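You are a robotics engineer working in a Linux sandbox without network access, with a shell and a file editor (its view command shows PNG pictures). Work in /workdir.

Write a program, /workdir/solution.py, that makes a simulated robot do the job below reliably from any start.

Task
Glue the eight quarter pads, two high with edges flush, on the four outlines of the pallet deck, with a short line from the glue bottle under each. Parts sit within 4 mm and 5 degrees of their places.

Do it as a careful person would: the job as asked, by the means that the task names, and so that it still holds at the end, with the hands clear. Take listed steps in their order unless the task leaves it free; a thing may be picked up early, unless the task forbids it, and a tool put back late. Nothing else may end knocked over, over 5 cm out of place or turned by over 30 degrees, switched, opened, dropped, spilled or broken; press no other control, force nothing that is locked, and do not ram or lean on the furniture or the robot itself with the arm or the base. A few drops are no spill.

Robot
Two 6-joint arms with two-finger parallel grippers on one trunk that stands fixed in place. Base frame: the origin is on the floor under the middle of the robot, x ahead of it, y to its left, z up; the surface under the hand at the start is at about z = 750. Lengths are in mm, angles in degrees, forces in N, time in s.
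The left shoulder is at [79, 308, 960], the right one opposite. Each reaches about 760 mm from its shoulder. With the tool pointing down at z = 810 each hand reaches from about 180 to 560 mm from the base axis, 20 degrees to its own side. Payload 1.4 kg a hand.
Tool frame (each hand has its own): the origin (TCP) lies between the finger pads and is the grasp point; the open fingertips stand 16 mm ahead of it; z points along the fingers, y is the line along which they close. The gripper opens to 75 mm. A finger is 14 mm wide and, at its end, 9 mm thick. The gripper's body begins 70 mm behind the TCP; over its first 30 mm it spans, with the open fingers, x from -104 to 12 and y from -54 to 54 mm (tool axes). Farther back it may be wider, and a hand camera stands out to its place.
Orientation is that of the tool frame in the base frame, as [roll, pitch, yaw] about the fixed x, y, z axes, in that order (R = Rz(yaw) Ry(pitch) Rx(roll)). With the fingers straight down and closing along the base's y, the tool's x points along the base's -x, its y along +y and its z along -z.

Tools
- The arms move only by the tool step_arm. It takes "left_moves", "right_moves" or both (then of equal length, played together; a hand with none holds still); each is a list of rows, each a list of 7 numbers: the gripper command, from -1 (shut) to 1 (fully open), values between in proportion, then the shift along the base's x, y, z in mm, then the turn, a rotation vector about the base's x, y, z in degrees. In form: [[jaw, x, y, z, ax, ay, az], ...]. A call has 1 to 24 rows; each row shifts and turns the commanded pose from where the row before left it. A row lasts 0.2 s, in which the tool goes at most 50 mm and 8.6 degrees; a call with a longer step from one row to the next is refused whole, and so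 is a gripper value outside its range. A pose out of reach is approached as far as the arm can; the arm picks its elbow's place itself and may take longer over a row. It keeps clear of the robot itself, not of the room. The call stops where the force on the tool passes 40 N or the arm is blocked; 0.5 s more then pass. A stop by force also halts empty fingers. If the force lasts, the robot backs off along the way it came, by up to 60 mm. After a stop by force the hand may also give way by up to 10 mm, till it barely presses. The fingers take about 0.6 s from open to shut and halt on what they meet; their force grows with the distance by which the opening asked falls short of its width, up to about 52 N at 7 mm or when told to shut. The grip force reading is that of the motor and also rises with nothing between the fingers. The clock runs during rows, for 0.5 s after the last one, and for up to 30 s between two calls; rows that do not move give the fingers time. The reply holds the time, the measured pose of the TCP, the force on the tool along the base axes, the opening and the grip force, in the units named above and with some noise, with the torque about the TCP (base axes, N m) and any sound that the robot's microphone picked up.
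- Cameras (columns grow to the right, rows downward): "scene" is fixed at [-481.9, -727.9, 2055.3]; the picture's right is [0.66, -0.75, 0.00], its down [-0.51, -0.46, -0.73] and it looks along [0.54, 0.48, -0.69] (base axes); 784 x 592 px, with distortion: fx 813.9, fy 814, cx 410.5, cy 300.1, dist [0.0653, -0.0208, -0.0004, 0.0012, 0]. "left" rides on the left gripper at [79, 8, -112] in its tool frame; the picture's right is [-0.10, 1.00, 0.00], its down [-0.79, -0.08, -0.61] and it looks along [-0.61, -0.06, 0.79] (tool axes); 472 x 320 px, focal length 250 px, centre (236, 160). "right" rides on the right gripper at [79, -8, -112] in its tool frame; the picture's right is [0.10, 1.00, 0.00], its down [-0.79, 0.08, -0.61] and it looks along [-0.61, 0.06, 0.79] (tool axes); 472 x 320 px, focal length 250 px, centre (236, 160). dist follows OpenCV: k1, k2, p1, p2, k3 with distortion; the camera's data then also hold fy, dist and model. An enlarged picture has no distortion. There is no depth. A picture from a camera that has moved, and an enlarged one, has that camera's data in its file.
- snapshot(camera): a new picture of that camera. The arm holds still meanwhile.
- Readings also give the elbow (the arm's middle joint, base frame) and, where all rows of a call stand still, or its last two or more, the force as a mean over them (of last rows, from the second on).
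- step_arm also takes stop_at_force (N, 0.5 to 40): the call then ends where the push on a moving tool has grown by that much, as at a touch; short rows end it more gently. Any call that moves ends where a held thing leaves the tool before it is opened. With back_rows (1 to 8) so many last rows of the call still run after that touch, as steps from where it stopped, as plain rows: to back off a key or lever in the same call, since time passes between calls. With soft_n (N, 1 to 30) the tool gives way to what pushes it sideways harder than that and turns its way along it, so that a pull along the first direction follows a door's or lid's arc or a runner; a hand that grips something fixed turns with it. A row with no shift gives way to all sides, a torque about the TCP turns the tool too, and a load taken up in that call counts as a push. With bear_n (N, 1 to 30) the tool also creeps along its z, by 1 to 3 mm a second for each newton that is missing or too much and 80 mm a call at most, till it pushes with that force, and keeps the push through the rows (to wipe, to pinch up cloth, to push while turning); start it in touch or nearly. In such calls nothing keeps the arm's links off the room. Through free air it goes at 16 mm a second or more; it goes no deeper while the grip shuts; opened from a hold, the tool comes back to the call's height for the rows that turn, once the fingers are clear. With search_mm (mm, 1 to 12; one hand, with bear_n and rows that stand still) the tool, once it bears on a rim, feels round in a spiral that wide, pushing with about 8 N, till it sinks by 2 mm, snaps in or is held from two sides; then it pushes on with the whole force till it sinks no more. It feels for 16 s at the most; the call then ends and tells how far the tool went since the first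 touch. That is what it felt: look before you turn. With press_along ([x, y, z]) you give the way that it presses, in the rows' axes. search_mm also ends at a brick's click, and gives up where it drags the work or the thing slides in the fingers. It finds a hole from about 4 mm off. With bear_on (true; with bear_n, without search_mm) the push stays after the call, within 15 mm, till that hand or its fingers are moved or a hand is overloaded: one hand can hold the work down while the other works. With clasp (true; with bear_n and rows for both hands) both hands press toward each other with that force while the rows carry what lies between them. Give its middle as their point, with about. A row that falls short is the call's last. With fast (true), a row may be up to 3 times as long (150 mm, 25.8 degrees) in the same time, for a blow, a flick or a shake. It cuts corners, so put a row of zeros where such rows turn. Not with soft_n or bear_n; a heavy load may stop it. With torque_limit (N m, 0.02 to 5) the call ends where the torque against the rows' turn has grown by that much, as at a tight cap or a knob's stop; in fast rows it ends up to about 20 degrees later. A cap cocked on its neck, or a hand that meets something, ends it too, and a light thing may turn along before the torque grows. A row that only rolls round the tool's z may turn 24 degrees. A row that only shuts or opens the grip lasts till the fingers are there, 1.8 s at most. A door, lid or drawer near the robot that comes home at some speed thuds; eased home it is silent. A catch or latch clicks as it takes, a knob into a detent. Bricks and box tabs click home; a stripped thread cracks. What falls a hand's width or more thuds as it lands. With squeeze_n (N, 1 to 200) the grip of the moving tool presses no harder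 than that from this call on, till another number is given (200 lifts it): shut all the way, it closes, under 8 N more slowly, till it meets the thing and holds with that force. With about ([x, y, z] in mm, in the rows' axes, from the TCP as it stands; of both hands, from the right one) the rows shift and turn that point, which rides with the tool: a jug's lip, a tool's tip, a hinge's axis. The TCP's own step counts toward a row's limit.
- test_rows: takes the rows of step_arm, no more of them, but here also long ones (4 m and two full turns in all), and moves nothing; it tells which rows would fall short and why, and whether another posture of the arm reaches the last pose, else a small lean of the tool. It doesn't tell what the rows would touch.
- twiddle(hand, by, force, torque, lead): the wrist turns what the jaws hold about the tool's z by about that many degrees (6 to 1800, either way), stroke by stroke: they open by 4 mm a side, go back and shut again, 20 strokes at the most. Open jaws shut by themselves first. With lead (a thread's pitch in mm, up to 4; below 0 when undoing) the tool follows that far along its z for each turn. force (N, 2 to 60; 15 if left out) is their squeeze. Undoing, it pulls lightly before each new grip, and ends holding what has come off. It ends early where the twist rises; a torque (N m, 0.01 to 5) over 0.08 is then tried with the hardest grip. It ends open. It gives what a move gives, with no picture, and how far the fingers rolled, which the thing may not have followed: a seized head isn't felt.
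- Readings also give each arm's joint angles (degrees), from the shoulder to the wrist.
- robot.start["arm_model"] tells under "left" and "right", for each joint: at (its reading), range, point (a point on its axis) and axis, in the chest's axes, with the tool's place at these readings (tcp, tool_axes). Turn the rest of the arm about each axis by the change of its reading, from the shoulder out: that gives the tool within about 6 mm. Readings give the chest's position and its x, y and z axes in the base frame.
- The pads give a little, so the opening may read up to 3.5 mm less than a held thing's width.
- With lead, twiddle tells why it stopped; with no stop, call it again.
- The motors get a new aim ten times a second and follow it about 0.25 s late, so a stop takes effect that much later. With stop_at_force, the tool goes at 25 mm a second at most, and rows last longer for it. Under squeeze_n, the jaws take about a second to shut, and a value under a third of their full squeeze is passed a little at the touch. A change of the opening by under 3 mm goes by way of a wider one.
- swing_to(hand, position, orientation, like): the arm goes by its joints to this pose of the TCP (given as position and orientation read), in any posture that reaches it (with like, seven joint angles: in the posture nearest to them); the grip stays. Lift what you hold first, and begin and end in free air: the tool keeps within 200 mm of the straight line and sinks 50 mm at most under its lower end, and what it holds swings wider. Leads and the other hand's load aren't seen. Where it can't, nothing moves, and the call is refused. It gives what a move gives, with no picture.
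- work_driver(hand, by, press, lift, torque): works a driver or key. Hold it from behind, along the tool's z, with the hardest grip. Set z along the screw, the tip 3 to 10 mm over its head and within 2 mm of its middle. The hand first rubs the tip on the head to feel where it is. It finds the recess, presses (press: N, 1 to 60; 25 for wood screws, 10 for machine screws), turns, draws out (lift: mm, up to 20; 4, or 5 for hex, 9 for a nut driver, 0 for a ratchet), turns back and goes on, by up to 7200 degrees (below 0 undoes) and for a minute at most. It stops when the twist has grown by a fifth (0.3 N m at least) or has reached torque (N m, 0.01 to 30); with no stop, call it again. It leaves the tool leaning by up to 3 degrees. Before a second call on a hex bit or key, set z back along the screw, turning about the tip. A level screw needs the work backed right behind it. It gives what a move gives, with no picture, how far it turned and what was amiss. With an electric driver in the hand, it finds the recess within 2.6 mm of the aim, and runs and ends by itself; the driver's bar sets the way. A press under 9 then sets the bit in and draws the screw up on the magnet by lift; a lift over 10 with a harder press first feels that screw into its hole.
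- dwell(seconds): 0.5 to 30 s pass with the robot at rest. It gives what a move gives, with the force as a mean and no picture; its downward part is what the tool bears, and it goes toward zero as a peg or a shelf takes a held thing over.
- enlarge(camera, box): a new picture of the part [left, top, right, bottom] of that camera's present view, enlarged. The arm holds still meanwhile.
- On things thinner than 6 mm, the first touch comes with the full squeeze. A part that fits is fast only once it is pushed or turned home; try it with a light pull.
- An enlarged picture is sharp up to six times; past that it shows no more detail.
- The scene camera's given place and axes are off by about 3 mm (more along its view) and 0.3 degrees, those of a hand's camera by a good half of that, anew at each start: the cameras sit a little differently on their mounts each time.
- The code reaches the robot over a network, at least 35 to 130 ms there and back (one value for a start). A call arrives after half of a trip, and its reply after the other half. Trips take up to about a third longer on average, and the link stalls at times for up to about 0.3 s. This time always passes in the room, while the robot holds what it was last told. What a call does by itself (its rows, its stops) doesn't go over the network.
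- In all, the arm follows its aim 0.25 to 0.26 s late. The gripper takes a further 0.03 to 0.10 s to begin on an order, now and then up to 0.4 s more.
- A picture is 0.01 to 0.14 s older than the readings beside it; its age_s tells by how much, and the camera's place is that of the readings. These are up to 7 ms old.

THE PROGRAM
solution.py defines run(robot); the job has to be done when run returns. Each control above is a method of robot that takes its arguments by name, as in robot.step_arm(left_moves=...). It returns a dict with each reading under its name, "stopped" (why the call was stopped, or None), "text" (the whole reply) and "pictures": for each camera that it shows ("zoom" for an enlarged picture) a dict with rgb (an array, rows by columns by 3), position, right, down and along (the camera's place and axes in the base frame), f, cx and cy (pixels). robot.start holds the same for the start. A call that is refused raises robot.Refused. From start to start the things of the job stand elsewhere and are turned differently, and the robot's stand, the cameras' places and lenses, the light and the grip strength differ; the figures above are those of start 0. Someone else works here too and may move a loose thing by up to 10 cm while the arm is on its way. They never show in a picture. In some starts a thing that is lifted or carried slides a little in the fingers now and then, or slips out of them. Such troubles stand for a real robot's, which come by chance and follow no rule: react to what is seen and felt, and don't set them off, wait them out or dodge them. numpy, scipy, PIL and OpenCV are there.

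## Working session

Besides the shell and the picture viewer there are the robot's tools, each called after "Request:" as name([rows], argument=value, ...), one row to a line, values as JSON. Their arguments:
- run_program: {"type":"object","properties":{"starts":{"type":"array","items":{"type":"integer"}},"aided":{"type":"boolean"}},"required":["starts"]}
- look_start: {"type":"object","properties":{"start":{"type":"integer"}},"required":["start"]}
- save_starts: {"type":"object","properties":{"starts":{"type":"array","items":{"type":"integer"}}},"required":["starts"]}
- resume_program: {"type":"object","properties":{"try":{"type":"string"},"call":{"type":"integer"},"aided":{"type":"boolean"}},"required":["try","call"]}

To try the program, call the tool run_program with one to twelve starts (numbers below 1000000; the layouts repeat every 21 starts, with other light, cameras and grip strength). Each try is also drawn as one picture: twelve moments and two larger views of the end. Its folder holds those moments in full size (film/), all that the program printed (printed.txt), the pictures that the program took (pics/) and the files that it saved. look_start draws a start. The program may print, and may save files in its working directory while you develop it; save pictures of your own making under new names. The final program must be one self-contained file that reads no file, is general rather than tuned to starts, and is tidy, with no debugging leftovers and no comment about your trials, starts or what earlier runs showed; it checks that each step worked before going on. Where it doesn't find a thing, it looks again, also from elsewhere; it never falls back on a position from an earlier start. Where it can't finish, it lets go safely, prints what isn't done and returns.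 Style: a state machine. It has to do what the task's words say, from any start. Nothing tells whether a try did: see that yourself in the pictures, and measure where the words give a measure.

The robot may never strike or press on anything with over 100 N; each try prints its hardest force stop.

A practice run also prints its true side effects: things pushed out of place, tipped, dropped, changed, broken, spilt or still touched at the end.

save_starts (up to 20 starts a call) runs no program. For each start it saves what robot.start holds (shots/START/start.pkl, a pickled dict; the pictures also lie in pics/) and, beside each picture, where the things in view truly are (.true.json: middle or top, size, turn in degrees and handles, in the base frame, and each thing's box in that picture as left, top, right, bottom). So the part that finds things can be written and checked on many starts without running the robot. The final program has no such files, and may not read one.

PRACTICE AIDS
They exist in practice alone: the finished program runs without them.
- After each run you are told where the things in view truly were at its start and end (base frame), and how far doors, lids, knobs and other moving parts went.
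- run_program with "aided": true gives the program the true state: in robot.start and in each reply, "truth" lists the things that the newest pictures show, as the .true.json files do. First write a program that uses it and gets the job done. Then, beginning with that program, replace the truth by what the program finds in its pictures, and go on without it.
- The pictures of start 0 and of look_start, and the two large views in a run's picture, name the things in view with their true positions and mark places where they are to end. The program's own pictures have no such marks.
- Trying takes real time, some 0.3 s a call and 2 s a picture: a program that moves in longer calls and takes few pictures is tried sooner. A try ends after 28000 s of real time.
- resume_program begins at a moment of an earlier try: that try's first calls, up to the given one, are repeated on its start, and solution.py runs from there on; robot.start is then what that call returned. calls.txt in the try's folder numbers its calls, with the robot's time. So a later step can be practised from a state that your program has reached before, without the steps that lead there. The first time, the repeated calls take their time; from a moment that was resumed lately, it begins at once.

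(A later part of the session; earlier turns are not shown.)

```bash
cd /workdir; ls; ls src dev runs | head -100; wc -l src/*; cat src/10_base.py
```

```text
dev
pics
runs
shots
solution.py
src
start0
tmp
dev:
__pycache__
an1.pkl
an1.py
an2.py
an3.py
an4.py
an5.py
build.sh
cal.pkl
job.py
layouts.py
lib0.py
logwrap.py
reach.py
rect.py
t_cal.py
t_deck0.py
t_det.py
t_det2.py
t_plan.py
util.py
views.pkl
vis0.py
x_collect.py

runs:
002_start1
003_start1
004_start1
005_start1
005_start14
006_start1
007_start1
008_start1
009_start1
010_start1
011_start1
012_start1
013_start0
013_start17
013_start20
013_start9

src:
10_base.py
20_vision.py
30_arm.py
40_plan.py
  235 src/10_base.py
  275 src/20_vision.py
  197 src/30_arm.py
  273 src/40_plan.py
  980 total
"""Glue eight quarter pads, two high and flush, on the four outlines of the pallet deck.

The job is a state machine (class Job, at the end). Lengths are in mm and angles in degrees.
Poses are 4 x 4 matrices in the base frame; most helpers also take stacks of them.
"""
from collections import namedtuple
from dataclasses import dataclass
from itertools import product

import cv2
import numpy as np
from numpy.linalg import inv, norm
from scipy.ndimage import map_coordinates
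from scipy.optimize import least_squares, linear_sum_assignment
from scipy.spatial.transform import Rotation

# ------------------------------------------------------------------------------------ the things

TABLE = 750.0
PAD = np.array([50.0, 26.5, 15.0])          # half sizes; a pad's frame lies in its middle
DECK = np.array([150.0, 100.0, 7.5])        # half sizes; the deck's frame lies on its top
DECK_TOP = 773.0
OUTLINES = [(x, y) for y in (61.5, -61.5) for x in (-88.0, 88.0)]
OUTLINE = (51.5, 28.0)                      # half sizes, to the middle of the printed line
BOTTLE_RADIUS = 21.0                        # the bottle's frame lies at its tip, which points down
BOTTLE_LENGTH = 142.0
LABEL = (78.0, 128.0)                       # the black band, measured from the tip
HOLDER_FLOOR, HOLDER_RIM = 768.0, 821.0
BENCH = ((-425.0, 470.0), (-150.0, 380.0))  # the free work top round the deck, in the deck's frame


class Trouble(Exception):
    """A step didn't work as it should."""


# -------------------------------------------------------------------------------------- geometry

X, Y, Z = 0, 1, 2


def shift(x=0.0, y=0.0, z=0.0):
    offset = np.stack(np.broadcast_arrays(x, y, z), -1)
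    pose = np.tile(np.eye(4), offset.shape[:-1] + (1, 1))
    pose[..., :3, 3] = offset
    return pose


def turn(axis, degrees):
    angle = np.radians(degrees)
    pose = np.tile(np.eye(4), np.shape(angle) + (1, 1))
    i, j = (axis + 1) % 3, (axis + 2) % 3
    pose[..., i, i] = pose[..., j, j] = np.cos(angle)
    pose[..., j, i], pose[..., i, j] = np.sin(angle), -np.sin(angle)
    return pose


def twist(step):
    """The pose for a shift and a rotation vector (six numbers)."""
    step = np.asarray(step, float)
    pose = shift(*step[..., :3].T)
    pose[..., :3, :3] = Rotation.from_rotvec(step[..., 3:], degrees=True).as_matrix()
    return pose


def untwist(pose):
    rotation = Rotation.from_matrix(pose[..., :3, :3]).as_rotvec(degrees=True)
    return np.concatenate([pose[..., :3, 3], rotation], -1)


def step_between(a, b):
    """The shift and the turn, along the base axes, that lead from one pose to another."""
    step = untwist(b @ inv(a))
    step[..., :3] = b[..., :3, 3] - a[..., :3, 3]
    return step


def apply(pose, points):
    return np.asarray(points) @ np.swapaxes(pose[..., :3, :3], -1, -2) + pose[..., None, :3, 3]


def flat(x, y, z, yaw=0.0):
    return shift(x, y, z) @ turn(Z, yaw)


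def heading(vector):
    return np.degrees(np.arctan2(vector[..., 1], vector[..., 0]))


def levelled(pose, z):
    return flat(pose[0, 3], pose[1, 3], z, heading(pose[:3, 0]))


def apart(a, b):
    """The distance between two poses as seen from above."""
    return norm(a[..., :2, 3] - b[..., :2, 3], axis=-1)


def raised(pose, by):
    return shift(z=by) @ pose


def combinations(*values):
    return np.array(list(product(*values)), float).T


def pointing(tilt, roll=0.0):
    """Fingers down, leaning towards +x by tilt and sideways by roll; the camera on the -x side."""
    return turn(Y, -np.asarray(tilt)) @ turn(X, roll) @ turn(Y, 180.0)


# An upright solid in its own frame: a box of half sizes `half`, its sides rounded out by `radius`.
Solid = namedtuple("Solid", "pose half radius", defaults=(0.0,))


def block(frame, xs, ys, zs):
    low, high = np.array([xs, ys, zs], float).T
    return Solid(frame @ shift(*(low + high) / 2), (high - low) / 2)


def column(place, radius, bottom, top):
    middle = shift(place[0, 3], place[1, 3], (bottom + top) / 2)
    return Solid(middle, np.array([0.0, 0.0, (top - bottom) / 2]), radius)


def distance(points, solids):
    """The signed distance from each point to the nearest of the solids."""
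    def outside(a, b):
        return np.hypot(np.maximum(a, 0), np.maximum(b, 0)) + np.minimum(np.maximum(a, b), 0)

    nearest = np.full(points.shape[:-1], np.inf)
    for pose, half, radius in solids:
        d = np.abs((points - pose[:3, 3]) @ pose[:3, :3]) - half
        nearest = np.minimum(nearest, outside(outside(d[..., 0], d[..., 1]) - radius, d[..., 2]))
    return nearest


def rim(half, spacing, gap=0.0):
    """Points along the sides of a rectangle at z = 0, and their outward normals."""
    points, normals = [], []
    for axis, sign in product((X, Y), (-1, 1)):
        length = half[1 - axis] - gap
        for along in np.linspace(-length, length, int(2 * length / spacing) + 1):
            normals.append(sign * np.eye(3)[axis])
            points.append(normals[-1] * half[axis] + np.eye(3)[1 - axis] * along)
    return np.array(points), np.array(normals)


# ------------------------------------------------------------------------------------ kinematics

UPPER_ARM, FOREARM, FOREARM_BEND = 264.0, np.hypot(245, 60), np.degrees(np.arctan2(60, 245))
WRIST_TO_TCP = shift(44.0, 0.0, 166.3)
JOINT_RANGE = np.array([[-148, -88, FOREARM_BEND + 10, -88, 2, -118], [173, 118, 175, 88, 178, 118]])
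JOINT_STIFFNESS = np.array([80, 80, 80, 10, 10, 10.0])      # N m per radian
JOINT_FRICTION = np.array([0.25, 0.75, 0.55, 0.35, 0.3, 0.35])   # as a lag in degrees
FINGERTIP = 16.0
SHELF = block(np.eye(4), (-80, 170), (-430, 430), (815, 875))    # the robot's own shoulder plate


def joint_margin(q):
    return np.minimum(q - JOINT_RANGE[0], JOINT_RANGE[1] - q).min(-1)


def finger(sign, opening):
    """The corners of one finger's cross-sections, in the tool frame."""
    sections = ((FINGERTIP, -7, 7, 9), (0, -12, 7, 9), (-22, -32, 9, 13), (-46, -56, 11, 20), (-70, -80, 12, 27))
    return np.array([(x, sign * (opening / 2 + y), z)
                     for z, back, front, thick in sections for x in (back, front) for y in (0, thick)])


class Chain:
    """The kinematics of one arm (side 1: left, -1: right), whose stand may be a little off."""

    def __init__(self, side, stand_error=np.zeros(6)):
        self.side = side
        self.stand = shift(60.0, 300.0 * side, 960.0) @ twist(stand_error)

    def links(self, q):
        """The frames of shoulder, elbow, forearm's end, wrist and tool."""
        q = np.moveaxis(np.asarray(q), -1, 0)
        shoulder = self.stand @ turn(Z, -self.side * q[0]) @ shift(20.0)
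        elbow = shoulder @ turn(Y, q[1]) @ shift(z=UPPER_ARM)
        forearm = elbow @ turn(Y, q[2] - 90) @ shift(245.0, 0.0, 60.0)
        wrist = forearm @ turn(Y, q[3] - 90) @ shift(z=-74.0)
        hand = wrist @ turn(X, self.side * (q[4] - 90)) @ turn(Z, self.side * q[5]) @ turn(Y, 180.0)
        return shoulder, elbow, forearm, wrist, hand @ WRIST_TO_TCP

    def forward(self, q):
        return self.links(q)[-1]

    def inverse(self, pose):
        """The joint angles for a tool pose; out of reach, the arm is stretched towards it."""
        def corner(a, b, opposite):
            return np.degrees(np.arccos(np.clip((a * a + b * b - opposite ** 2) / (2 * a * b), -1, 1)))

        hand = inv(self.stand) @ pose @ inv(WRIST_TO_TCP)
        wrist = hand[..., :3, 3]
        swing = heading(wrist)
        r = turn(Z, -swing) @ hand @ turn(Y, 180.0)
        pitch = np.arctan2(r[..., 0, 2], r[..., 2, 2])
        lean = -np.degrees(np.arcsin(np.clip(r[..., 1, 2], -1, 1)))
        spin = np.degrees(np.arctan2(r[..., 1, 0], r[..., 1, 1]))
        out = norm(wrist[..., :2], axis=-1) - 20 + 74 * np.sin(pitch)
        up = wrist[..., 2] + 74 * np.cos(pitch)
        span = np.hypot(out, up)
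        shoulder = np.degrees(np.arctan2(out, up)) - corner(UPPER_ARM, span, FOREARM)
        elbow = 180 - corner(UPPER_ARM, FOREARM, span) + FOREARM_BEND
        nod = np.degrees(pitch) - shoulder - elbow + 180
        return np.stack([-self.side * swing, shoulder, elbow, nod, 90 + self.side * lean, self.side * spin], -1)

    def weight_moments(self, q):
        """How hard the arm's own weight bears on each joint, in rough units."""
        frames = self.links(q)
        r = [(frame[..., :3, 3] * frames[0][..., :3, 0]).sum(-1) / 100 for frame in frames]
        masses = [((r[0] + r[1]) / 2, 1.4), ((r[1] + r[2]) / 2, 1.0), (r[3], 0.8), ((r[3] + r[4]) / 2, 0.7)]
        moments = [sum((at - r[j]) * mass for at, mass in masses[j:]) for j in range(3)]
        sideways = 0.6 * self.side * (frames[4][..., :3, 2] * frames[0][..., :3, 1]).sum(-1)
        return np.stack([0 * sideways, *moments, sideways, 0 * sideways], -1)

    def give(self, q, force, point):
        """How far the joints give way when the hand exerts a force at a point of the tool frame."""
        places = apply(self.forward(q[:, None] + np.vstack([np.zeros(6), 0.01 * np.eye(6)])), [point])[:, :, 0]
        levers = (places[:, 1:] - places[:, :1]) / np.radians(0.01) / 1000
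        return np.degrees(levers @ np.asarray(force, float) / JOINT_STIFFNESS)

    def clearance(self, q, opening, solids, load=None):
        """The gap between the solids and balls that cover the arm, its hand and what that holds."""
        _, elbow, forearm, wrist, tool = self.links(q)
        hand = [(*point, 1.5) for sign in (-1, 1) for point in finger(sign, opening)]
        hand += [(x, y, -87, 21) for x in (-88, -60, -32, -4) for y in (-45, -15, 15, 45)]
        hand += [(-44, 0, -128, 42), (-44, 0, -166, 42), (40, 0, -115, 16), (84, 0, -119, 29)]
        hand = np.array(hand, float) if load is None else np.vstack([hand, load])
        centres = np.concatenate([apply(tool, hand[:, :3]), apply(wrist, [(55, 0, 0)]), apply(elbow, [(0, 0, 0)]),
                                  apply(forearm, [(0, 0, 0), (-70, 0, 0), (-140, 0, 0)])], -2)
        return (distance(centres, solids) - np.r_[hand[:, 3], 44, 50, 45, 40, 40]).min(-1)
```

```bash
cd /workdir; cat src/20_vision.py
```

```text
# ---------------------------------------------------------------------------------------- vision

# Points on the edges of a model, with the way along each edge, the way out, and what it looks like.
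Edges = namedtuple("Edges", "points along outward respond")
Fit = namedtuple("Fit", "pose shown found information")


def camera_pose(picture):
    pose = shift(*picture["position"])
    pose[:3, :3] = np.array([picture["right"], picture["down"], picture["along"]]).T
    return pose


def corners(solid):
    return apply(solid.pose, combinations(*[(-1, 1)] * 3).T * (solid.half + [solid.radius, solid.radius, 0]))


class View:
    """A picture, the pose of its camera, and the part of it that the robot's own hand leaves free."""

    def __init__(self, picture, camera, hand_parts=()):
        self.rgb = np.asarray(picture["rgb"], np.float32)
        self.camera, self.eye = camera, camera[:3, 3]
        self.focal = np.array([picture["f"], picture.get("fy", picture["f"])])
        self.centre = np.array([picture["cx"], picture["cy"]]) - 0.5
        self.dist = picture.get("dist", np.zeros(5))
        self.frame = np.zeros(self.rgb.shape[:2], np.uint8)
        self.frame[3:-3, 3:-3] = 1
        self.free = self.without(hand_parts, self.frame)

    def pixels(self, points):
        local = (points - self.eye) @ self.camera[:3, :3]
        ray = np.clip(local[..., :2] / np.maximum(local[..., 2:], 1.0), -3, 3)
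        u, v = ray[..., 0], ray[..., 1]
        k1, k2, p1, p2, k3 = self.dist
        r = np.minimum(u * u + v * v, 0.6)
        gain = 1 + r * (k1 + r * (k2 + r * k3))
        bent = np.stack([u * gain + 2 * p1 * u * v + p2 * (r + 2 * u * u),
                         v * gain + 2 * p2 * u * v + p1 * (r + 2 * v * v)], -1)
        return bent * self.focal + self.centre

    def without(self, shapes, mask=None):
        """The free part of the picture, less these convex shapes (each a set of points)."""
        mask = (self.free if mask is None else mask).copy()
        for shape in shapes:
            if ((shape - self.eye) @ self.camera[:3, 2]).max() > 0:
                outline = cv2.convexHull(np.round(self.pixels(shape)).astype(np.int32))
                cv2.fillConvexPoly(mask, outline, 0)
                cv2.polylines(mask, [outline], True, 0, 5)
        return mask

    def sample(self, image, pixels):
        grid = pixels.reshape(-1, pixels.shape[-2], 2).astype(np.float32)
        return cv2.remap(image, grid, None, cv2.INTER_LINEAR).reshape(pixels.shape[:-1] + image.shape[2:])

    def shows(self, points, mask=None):
        return self.sample(self.free if mask is None else mask, self.pixels(points)) > 0

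    def cardboard(self):
        """From -1 to 1 for each pixel: how much it looks like a lit cardboard top."""
        rgb = cv2.GaussianBlur(self.rgb, (0, 0), 0.8)
        amount = orange(rgb)
        tinted = amount > 0.35 * rgb[..., 0] + 5
        bright = np.percentile(amount[tinted], 92) if tinted.any() else 255.0
        return (np.clip((amount / bright - 0.35) * 5, 0, 1) * tinted * 2 - 1).astype(np.float32)


def orange(rgb):
    return rgb[..., 0] - rgb[..., 2]


# Each of the next three rates every place along colour profiles that cross an edge outwards
# (two samples a pixel); zero means "not here".

def printed_line(profiles):
    level = np.log(profiles[..., 0] + 5)
    dip = np.minimum(level[:, :-12], level[:, 12:]) - level[:, 6:-6]
    tinted = orange(profiles) > 0.3 * profiles[..., 0] + 5
    return dip * (dip > 0.03) * tinted[:, :-12] * tinted[:, 12:]


def cardboard_edge(profiles):
    amount = orange(profiles)
    inside = amount[:, 3:-9]
    drop = inside - amount[:, 9:-3]
    sharp = (drop > 0.13 * inside + 3) & (amount[:, :-12] > 0.55 * amount.max(1, keepdims=True))
    sharp &= amount[:, :-12] > 0.3 * profiles[:, :-12, 0] + 5
    passed = np.cumsum((np.cumsum(sharp, 1) > 0) & ~sharp, 1) > 0
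    return drop * (sharp & ~passed)


def label_edge(profiles):
    level = profiles.mean(-1)
    rise = level[:, 9:-3] - level[:, 3:-9]
    return rise * (rise > 0.2 * level[:, 3:-9] + 4) / (level[:, :-12] + 30)


def measure(view, pose, edges, reach):
    """For the edges found within `reach` pixels: how far off they lie, and how a twist moves them."""
    at = view.pixels(apply(pose, edges.points))
    along = view.pixels(apply(pose, edges.points + 0.1 * edges.along)) - at
    along /= norm(along, axis=1, keepdims=True) + 1e-9
    across = along[:, ::-1] * [1, -1]
    out = view.pixels(apply(pose, edges.points + 0.1 * edges.outward)) - at
    across *= np.sign((across * out).sum(1, keepdims=True))
    steps = np.arange(-reach - 3, reach + 3.1, 0.5)
    grid = at[:, None] + steps[:, None] * across[:, None]
    profiles = sum(view.sample(view.rgb, grid + k * along[:, None]) for k in (-1.5, 0, 1.5)) / 3
    response = edges.respond(cv2.GaussianBlur(profiles, (7, 1), 1.2))
    steps = steps[6:-6]
    peak = (response * np.exp(-0.5 * (steps / reach) ** 2)).argmax(1)
    near = response * (np.abs(np.arange(len(steps)) - peak[:, None]) <= 4)
    weight = np.maximum(near - 0.5 * near.max(1, keepdims=True), 0)
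    found = (weight.sum(1) > 0) & (peak > 0) & (peak < len(steps) - 1)
    offset = (weight * steps).sum(1) / (weight.sum(1) + 1e-9)
    moved = view.pixels(apply(pose @ twist(np.eye(6) * 0.01), edges.points))
    slope = ((moved - at) * across).sum(-1).T / 0.01
    return offset[found], slope[found]


def track(view, pose, model, spread, reaches=(8, 5, 3, 2.5)):
    """Fit a model to the picture. `model(pose)` lists its edges in view; `spread` is the doubt
    about the given pose, for the shift along and the turn about its own axes."""
    prior = np.diag(1 / (np.asarray(spread, float) + 1e-4) ** 2)
    state = np.zeros(6)
    for reach in reaches:
        now = pose @ twist(state)
        groups = [edges for edges in model(now) if len(edges.points)]
        if not groups:
            return Fit(pose, 0, 0, prior)
        offset, slope = (np.concatenate(part) for part in zip(*[measure(view, now, e, reach) for e in groups]))
        step, scale = np.zeros(6), float(reach)
        for _ in range(6):
            weight = 1 / (1 + ((offset - slope @ step) / scale) ** 2) ** 2
            information = slope.T @ (slope * weight[:, None]) + prior
            step = np.linalg.solve(information, slope.T @ (offset * weight) - prior @ state)
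            scale = max(0.7 * scale, reach / 3)
        state += step
    found = int((np.abs(offset - slope @ step) < 1.0).sum())
    return Fit(pose @ twist(state), sum(len(edges.points) for edges in groups), found, information)


def flat_edges(view, pose, points, normals, respond, mask):
    keep = view.shows(apply(pose, points), mask)
    return Edges(points[keep], np.cross([0, 0, 1.0], normals[keep]), normals[keep], respond)


def outline_edges(view, frame, place, mask=None):
    """The printed outline round `place`, which is given in `frame`."""
    points, normals = rim(OUTLINE, 4.0, 3.0)
    return flat_edges(view, frame, apply(place, points), normals @ place[:3, :3].T, printed_line, mask)


def top_edges(view, frame, pad=np.eye(4), mask=None):
    """The edges of the top of a pad, whose pose is given in `frame`."""
    points, normals = rim(PAD, 4.0, 3.0)
    return flat_edges(view, frame, apply(pad @ shift(z=PAD[Z]), points), normals @ pad[:3, :3].T, cardboard_edge, mask)


def rectangles(view, evidence, plane, area, half, cell, least):
    """Rectangles in an area of a level plane that the evidence (an image, -1 to 1) fills, best first."""
    xs, ys = (np.arange(low - 60, high + 60, cell) for low, high in area)
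    points = apply(plane, np.stack(np.broadcast_arrays(xs, ys[:, None], 0.0), -1))
    steep = view.eye[Z] - plane[Z, 3] > 0.25 * norm(points - view.eye, axis=-1)
    plan = (view.sample(evidence, view.pixels(points)) * steep).astype(np.float32)
    size = int(norm(half[:2]) / cell) + 5
    u, v = np.meshgrid(*[np.arange(-size, size + 1) * cell] * 2)
    angles = np.arange(0, 180, 10.0)
    scores = []
    for angle in np.radians(angles):
        beyond = np.maximum(np.abs(u * np.cos(angle) + v * np.sin(angle)) - half[X],
                            np.abs(v * np.cos(angle) - u * np.sin(angle)) - half[Y])
        inside, round_it = beyond < 0, (beyond > 0.5 * cell) & (beyond < 3 * cell)
        pattern = inside / inside.sum() - 0.6 * round_it / round_it.sum()
        scores.append(cv2.filter2D(plan, -1, pattern.astype(np.float32), borderType=cv2.BORDER_CONSTANT))
    best, which = np.max(scores, 0), np.argmax(scores, 0)
    found = []
    while best.max() > least and len(found) < 14:
        row, col = np.unravel_index(best.argmax(), best.shape)
        found.append(plane @ flat(xs[col], ys[row], 0.0, angles[which[row, col]]))
        best[np.hypot(xs - xs[col], ys[:, None] - ys[row]) < 1.7 * half[Y]] = -1
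    return found


def fit_deck(view, guess):
    """The bare deck near a rough guess, by its four outlines; None if they aren't there."""
    def model(pose):
        return [outline_edges(view, pose, shift(x, y)) for x, y in OUTLINES]

    starts = [guess @ shift(x, y) for x, y in ((0, 0), (12, 0), (-12, 0), (0, 12), (0, -12))]
    fits = [track(view, start, model, (30, 30, 20, 4, 4, 6), (12, 12, 8, 5, 3, 2.5)) for start in starts]
    fit = max(fits, key=lambda fit: fit.found)
    return fit if fit.found > max(110, 0.5 * fit.shown) else None


def deck_candidates(view):
    """Large cardboard rectangles within the robot's reach, with their y axes away from it."""
    found = rectangles(view, view.cardboard() * view.free, shift(z=DECK_TOP), ((0, 750), (-750, 750)), DECK + 8, 7.0, 0.3)
    found = [pose for pose in found if norm(pose[:2, 3]) < 720][:3]
    return [pose if pose[:2, 1] @ pose[:2, 3] > 0 else pose @ turn(Z, 180.0) for pose in found]


def fit_pad(view, guess, spread=(15, 15, 2, 0.3, 0.3, 15), reaches=(8, 5, 3, 2.5), mask=None):
    """A loose pad near a guess; None unless most of its top's edges are found."""
    fit = track(view, guess, lambda pose: [top_edges(view, pose, mask=mask)], spread, reaches)
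    if fit.found < max(42, 0.7 * fit.shown):
        return None
    points, normals = rim(PAD, 10.0, 6.0)
    towards = apply(inv(fit.pose), [view.eye]) - points
    facing = (towards * normals).sum(1) > 0.2 * norm(towards, axis=1)
    top = view.sample(view.rgb, view.pixels(apply(fit.pose, points - 8 * normals + [0, 0, PAD[Z]])))[:, 0]
    sides = view.sample(view.rgb, view.pixels(apply(fit.pose, points)))[facing, 0]
    return fit if len(sides) == 0 or np.median(sides) < 0.75 * np.median(top) else None


def bottle_edges(view, pose, mask=None):
    """The edges of the bottle's black band: its two ends and its two sides."""
    eye = apply(inv(pose), [view.eye])[0]
    edge_on = np.degrees(np.arccos(BOTTLE_RADIUS / max(norm(eye[:2]), BOTTLE_RADIUS)))
    angles = np.linspace(-0.75, 0.75, 13) * edge_on
    heights = np.linspace(LABEL[0] + 3, LABEL[1] - 3, 10)
    places = [(angle, z, end) for z, end in zip(LABEL, (-1, 1)) for angle in angles]
    places += [(sign * edge_on, z, 0) for sign in (-1, 1) for z in heights]
    angle, z, end = np.array(places).T
    frames = flat(0.0, 0.0, z, heading(eye) + angle) @ shift(BOTTLE_RADIUS)
    radial, around, up, points = np.moveaxis(frames[:, :3], -1, 0)
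    keep = view.shows(apply(pose, points), mask)
    along, outward = np.where(end[:, None], around, up), np.where(end[:, None], end[:, None] * up, radial)
    return [Edges(points[keep], along[keep], outward[keep], label_edge)]


def fit_bottle(view, guess, spread=(15, 15, 1.5, 0.3, 0.3, 0), reaches=(8, 5, 3, 2.5), share=0.75):
    fit = track(view, guess, lambda pose: bottle_edges(view, pose), spread, reaches)
    return fit if fit.found >= max(16, share * fit.shown) else None


def find_bottle(view, deck):
    """The bottle, upright in its holder, anywhere on the bench; None if the picture doesn't show it."""
    x, y = combinations(*[np.arange(*span, 4.0) for span in BENCH])
    tips = apply(deck, np.c_[x, y, 0 * x + HOLDER_FLOOR - DECK_TOP])
    caps = (tips + [0, 0, BOTTLE_LENGTH]).reshape(len(np.unique(x)), -1, 3)
    colour = view.sample(view.rgb, view.pixels(caps)).reshape(-1, 3)
    tips = tips[view.shows(caps).ravel() & (colour.min(1) > 0.7 * colour.max(1)) & (colour.min(1) > 110)]
    if not len(tips):
        return None
    frames = flat(*tips.T, heading(view.eye - tips))

    def level(heights):
        z, angle = combinations(heights, np.radians([-50, -17, 17, 50]))
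        points = apply(frames, np.c_[BOTTLE_RADIUS * np.cos(angle), BOTTLE_RADIUS * np.sin(angle), z])
        return np.percentile(view.sample(view.rgb, view.pixels(points)).mean(-1), 40, axis=1)

    band = np.maximum(level([LABEL[0] + 5, LABEL[0] + 9]), level([LABEL[1] - 5, LABEL[1] - 9]))
    score = np.minimum(level([LABEL[0] - 6]), level([LABEL[1] + 6])) / (band + 15)
    for _ in range(3):
        tip = tips[score.argmax()]
        fit = fit_bottle(view, shift(*tip)) if score.max() > 1.3 else None
        if fit and fit.shown > 35:
            return fit
        score[norm(tips - tip, axis=1) < 25] = 0
    return None


def find_pads(view, deck, hidden=()):
    """The pads that lie flat on the bench, as far as the picture shows them beside the hidden shapes."""
    mask = view.without(hidden)
    evidence = view.cardboard() * view.without([corners(Solid(deck, DECK + [10, 12, -7]))], mask)
    found = []
    for top in rectangles(view, evidence, levelled(deck, TABLE + 2 * PAD[Z]), BENCH, PAD, 4.0, 0.65):
        fit = fit_pad(view, raised(top, -PAD[Z]), mask=mask)
        if fit and all(apart(fit.pose, other) > 45 for other in found):
            found.append(fit.pose)
    return found
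```

```bash
cd /workdir; cat src/30_arm.py
```

```text
# ------------------------------------------------------------------------------------------ arms

OPEN = 75.0
Load = namedtuple("Load", "balls weight middle")     # in the tool frame
Sighting = namedtuple("Sighting", "arm reading rising deck doubt")   # the deck in the camera's frame


class Arm:
    """One arm. The poses given to it and by it are true ones, as far as it is calibrated."""

    # Its errors: the joints' zeros, their sag and their play, the camera's mount, the arm's stand.
    USUAL = np.r_[[0] * 6, 0, 0.04, 0, 0.1, 0.2, 0, 0.12, [0.05] * 5, [0] * 12]
    DOUBT = np.r_[1.0, 1.0, 1.0, 2.5, 1.5, 2.5, 0.01, 0.04, 0.04, 0.3, 0.3, 0.01, [0.05] * 6,
                  [2.0] * 3, [0.2] * 3, 4.0, 4.0, 2.0, 0.6, 0.6, 0.01]

    def __init__(self, robot, hand):
        self.robot, self.hand = robot, hand
        self.side = 1 if hand == "left" else -1
        self.motors = self.chain = Chain(self.side)
        self.errors = self.USUAL.copy()
        self.reply = robot.start
        self.aim = self.read_pose()
        self.mount = inv(self.aim) @ camera_pose(robot.start["pictures"][hand])
        self.lag = np.array([-JOINT_FRICTION, JOINT_FRICTION])   # for joints that go down, and up
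        self.rising = np.zeros(6, int)
        self.jaw = OPEN
        self.load = None

    # -- readings

    def read_pose(self):
        pose = shift(*self.reply[f"{self.hand}_position"])
        pose[:3, :3] = Rotation.from_euler("xyz", self.reply[f"{self.hand}_orientation"], degrees=True).as_matrix()
        return pose

    def deviation(self, reading, rising, errors):
        """What to add to the motors' readings to get the true joint angles."""
        return errors[:6] + errors[6:12] * self.motors.weight_moments(reading) - errors[12:18] * (2 * rising - 1)

    def tool_and_camera(self, reading, rising, errors):
        tool = Chain(self.side, errors[24:]).forward(reading + self.deviation(reading, rising, errors))
        return tool, tool @ self.mount @ twist(errors[18:24])

    @property
    def q(self):
        reading = self.motors.inverse(self.read_pose())
        return reading + self.deviation(reading, self.rising, self.errors)

    @property
    def pose(self):
        return self.chain.forward(self.q)

    @property
    def opening(self):
        return self.reply[f"{self.hand}_gripper_width"]

    def look(self):
        picture = self.robot.snapshot(camera=self.hand)["pictures"][self.hand]
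        reading = self.motors.inverse(camera_pose(picture) @ inv(self.mount))
        tool, camera = self.tool_and_camera(reading, self.rising, self.errors)
        body = corners(block(np.eye(4), (-104, 12), (-54, 54), (-100, -70)))
        view = View(picture, camera, [apply(tool, part) for part in (finger(-1, self.opening), finger(1, self.opening), body)])
        view.reading, view.tool = reading, tool
        return view

    def effort(self, poses, opening, solids, load=None):
        """A cost for each pose that grows near the joints' limits and the solids; inf where it can't be."""
        q = self.chain.inverse(poses)
        margin = joint_margin(q)
        cost = np.full(margin.shape, np.inf)
        within = margin > 5
        if within.any():
            room = self.chain.clearance(q[within], opening, solids, load)
            cost[within] = np.where(room > 0, 25 * np.exp(-np.abs(room) / 5) + 40 * np.exp(-margin[within] / 9), np.inf)
        return cost

    # -- motion

    def send(self, steps, **options):
        """Play the steps; long ones are split into rows."""
        rows = []
        for step in steps:
            parts = int(max(norm(step[:3]) / 49, norm(step[3:]) / 8.4)) + 1
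            rows += [[2 * self.jaw / OPEN - 1, *(step / parts).tolist()]] * parts
        for first in range(0, len(rows), 24):
            try:
                self.reply = self.robot.step_arm(**{f"{self.hand}_moves": rows[first:first + 24]}, **options)
            except self.robot.Refused as refusal:
                raise Trouble(f"a move was refused: {refusal}") from None
            if self.reply["stopped"] or "out of reach" in self.reply["text"]:
                self.aim = self.read_pose()
                raise Trouble(f"the {self.hand} arm stopped short: {self.reply['stopped'] or 'out of reach'}")
            for row in rows[first:first + 24]:
                turned = twist([0, 0, 0, *row[4:]]) @ self.aim
                turned[:3, 3] = self.aim[:3, 3] + row[1:4]
                self.aim = turned

    def paced(self, path, speed):
        """Joint angles along a path, one set for each row: `speed` mm a row, eased at both ends."""
        poses = self.chain.forward(path)
        steps = step_between(poses[:-1], poses[1:])
        cost = np.maximum(norm(steps[:, :3], axis=1) / speed, norm(steps[:, 3:], axis=1) / min(7.5, speed / 3))
        gone = np.r_[0, np.cumsum(cost + 1e-9)]
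        rows = np.arange(int(gone[-1]) + (3 if gone[-1] > 1 else 2))
        shares = np.cumsum(np.minimum(1, np.minimum((rows + 1) / 1.8, (len(rows) - rows) / 2.8)))
        return np.stack([np.interp(shares / shares[-1] * gone[-1], gone, joint) for joint in path.T], -1)

    def follow(self, path, speed, push=None, at=(0, 0, 0)):
        """Go along a path of joint angles, with the aims led ahead by what friction and load take.
        `push` is the force to exert at the point `at` of the tool frame, where the move touches."""
        rows, last = self.paced(path, speed), self.q
        rising = []
        for q in rows:
            moves = np.abs(q - last) > 0.03
            self.rising = np.where(moves, q > last, self.rising)
            last = np.where(moves, q, last)
            rising.append(self.rising)
        rising = np.array(rising)
        aims = rows - self.deviation(rows - self.errors[:6], rising, self.errors) + self.lag[rising, np.arange(6)]
        if self.load:
            aims += self.chain.give(rows, (0, 0, self.load.weight), self.load.middle)
        if push is not None:
            aims += self.chain.give(rows, push, at)
        poses = np.concatenate([self.aim[None], self.motors.forward(aims)])
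        self.send(step_between(poses[:-1], poses[1:]))
        if push is None:
            self.lag[self.rising, np.arange(6)] += np.clip(0.8 * (rows[-1] - self.q), -0.4, 0.4)
            self.lag = np.clip(self.lag, -JOINT_FRICTION - 1.2, JOINT_FRICTION + 1.2)

    def line(self, *goals, speed=20.0, **contact):
        """Move the tool straight to one pose after the other."""
        shares = np.linspace(0, 1, 16)[:, None]
        poses = [a @ twist(shares * untwist(inv(a) @ b)) for a, b in zip((self.pose, *goals), goals)]
        self.follow(np.clip(self.chain.inverse(np.concatenate(poses)), *JOINT_RANGE), speed, **contact)

    def settle(self, goal, within=1.0):
        """Creep up on a pose near by."""
        for _ in range(4):
            error = step_between(self.pose, goal)
            if norm(error[:3]) < within and norm(error[3:]) < within:
                return
            self.line(goal, speed=8.0)

    def travel(self, goal, solids, speed=45.0):
        """Go to a pose by the lowest way that clears the solids."""
        start, end = self.q, np.clip(self.chain.inverse(goal), *JOINT_RANGE)
        u = np.linspace(0, 1, 61)
        across = self.chain.forward(start + np.clip((u[:, None] - 0.12) / 0.76, 0, 1) * (end - start))
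        arch = np.clip(np.minimum(u, 1 - u) / 0.22, 0, 1)
        least_lack, way = np.inf, None
        for height in (0, 25, 50, 80, 120, 170, 230):
            path = np.clip(self.chain.inverse(raised(across, height * arch)), *JOINT_RANGE)
            room = self.chain.clearance(path, max(self.jaw, self.opening), solids, self.load and self.load.balls)
            lack = (np.minimum(14, np.minimum(room[0] + 80 * u, room[-1] + 80 * (1 - u)) - 1) - room).max()
            if lack < least_lack - 1:
                least_lack, way = lack, path
            if lack <= 0:
                break
        if least_lack > 12:
            raise Trouble(f"no free way for the {self.hand} arm")
        self.follow(way, speed)

    def grip(self, opening, squeeze=25.0):
        self.jaw = opening
        self.send(np.zeros((2, 6)), squeeze_n=squeeze)

    def wait(self, seconds):
        self.reply = self.robot.dwell(seconds=float(np.clip(seconds, 0.5, 30)))


def calibrate(arms, sightings, deck):
    """Fit the arms' errors and the deck's pose to sightings of the deck; returns that pose."""
    arms = [arm for arm in arms if any(sighting.arm is arm for sighting in sightings)]
    floor = np.diag([0.5, 0.5, 0.4, 0.08, 0.08, 0.08]) ** 2

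    def unpack(x):
        return deck @ flat(x[0], x[1], 0.0, x[2]), x[3:].reshape(len(arms), -1)

    def residuals(x):
        pose, scores = unpack(x)
        parts = [x[3:]]
        for arm, score in zip(arms, scores):
            readings, rising, seen, doubt = map(np.array, zip(*[s[1:] for s in sightings if s.arm is arm]))
            _, cameras = arm.tool_and_camera(readings, rising, Arm.USUAL + score * Arm.DOUBT)
            error = untwist(inv(cameras @ seen) @ pose)
            error = np.linalg.solve(np.linalg.cholesky(doubt + floor), error[..., None]).ravel()
            parts.append(error / (1 + (error / 6) ** 2) ** 0.25)
        return np.concatenate(parts)

    start = np.r_[0, 0, 0, np.ravel([(arm.errors - Arm.USUAL) / Arm.DOUBT for arm in arms])]
    deck, scores = unpack(least_squares(residuals, start, ftol=1e-4).x)
    for arm, score in zip(arms, scores):
        arm.errors = Arm.USUAL + score * Arm.DOUBT
        arm.chain = Chain(arm.side, arm.errors[24:])
    return deck
```

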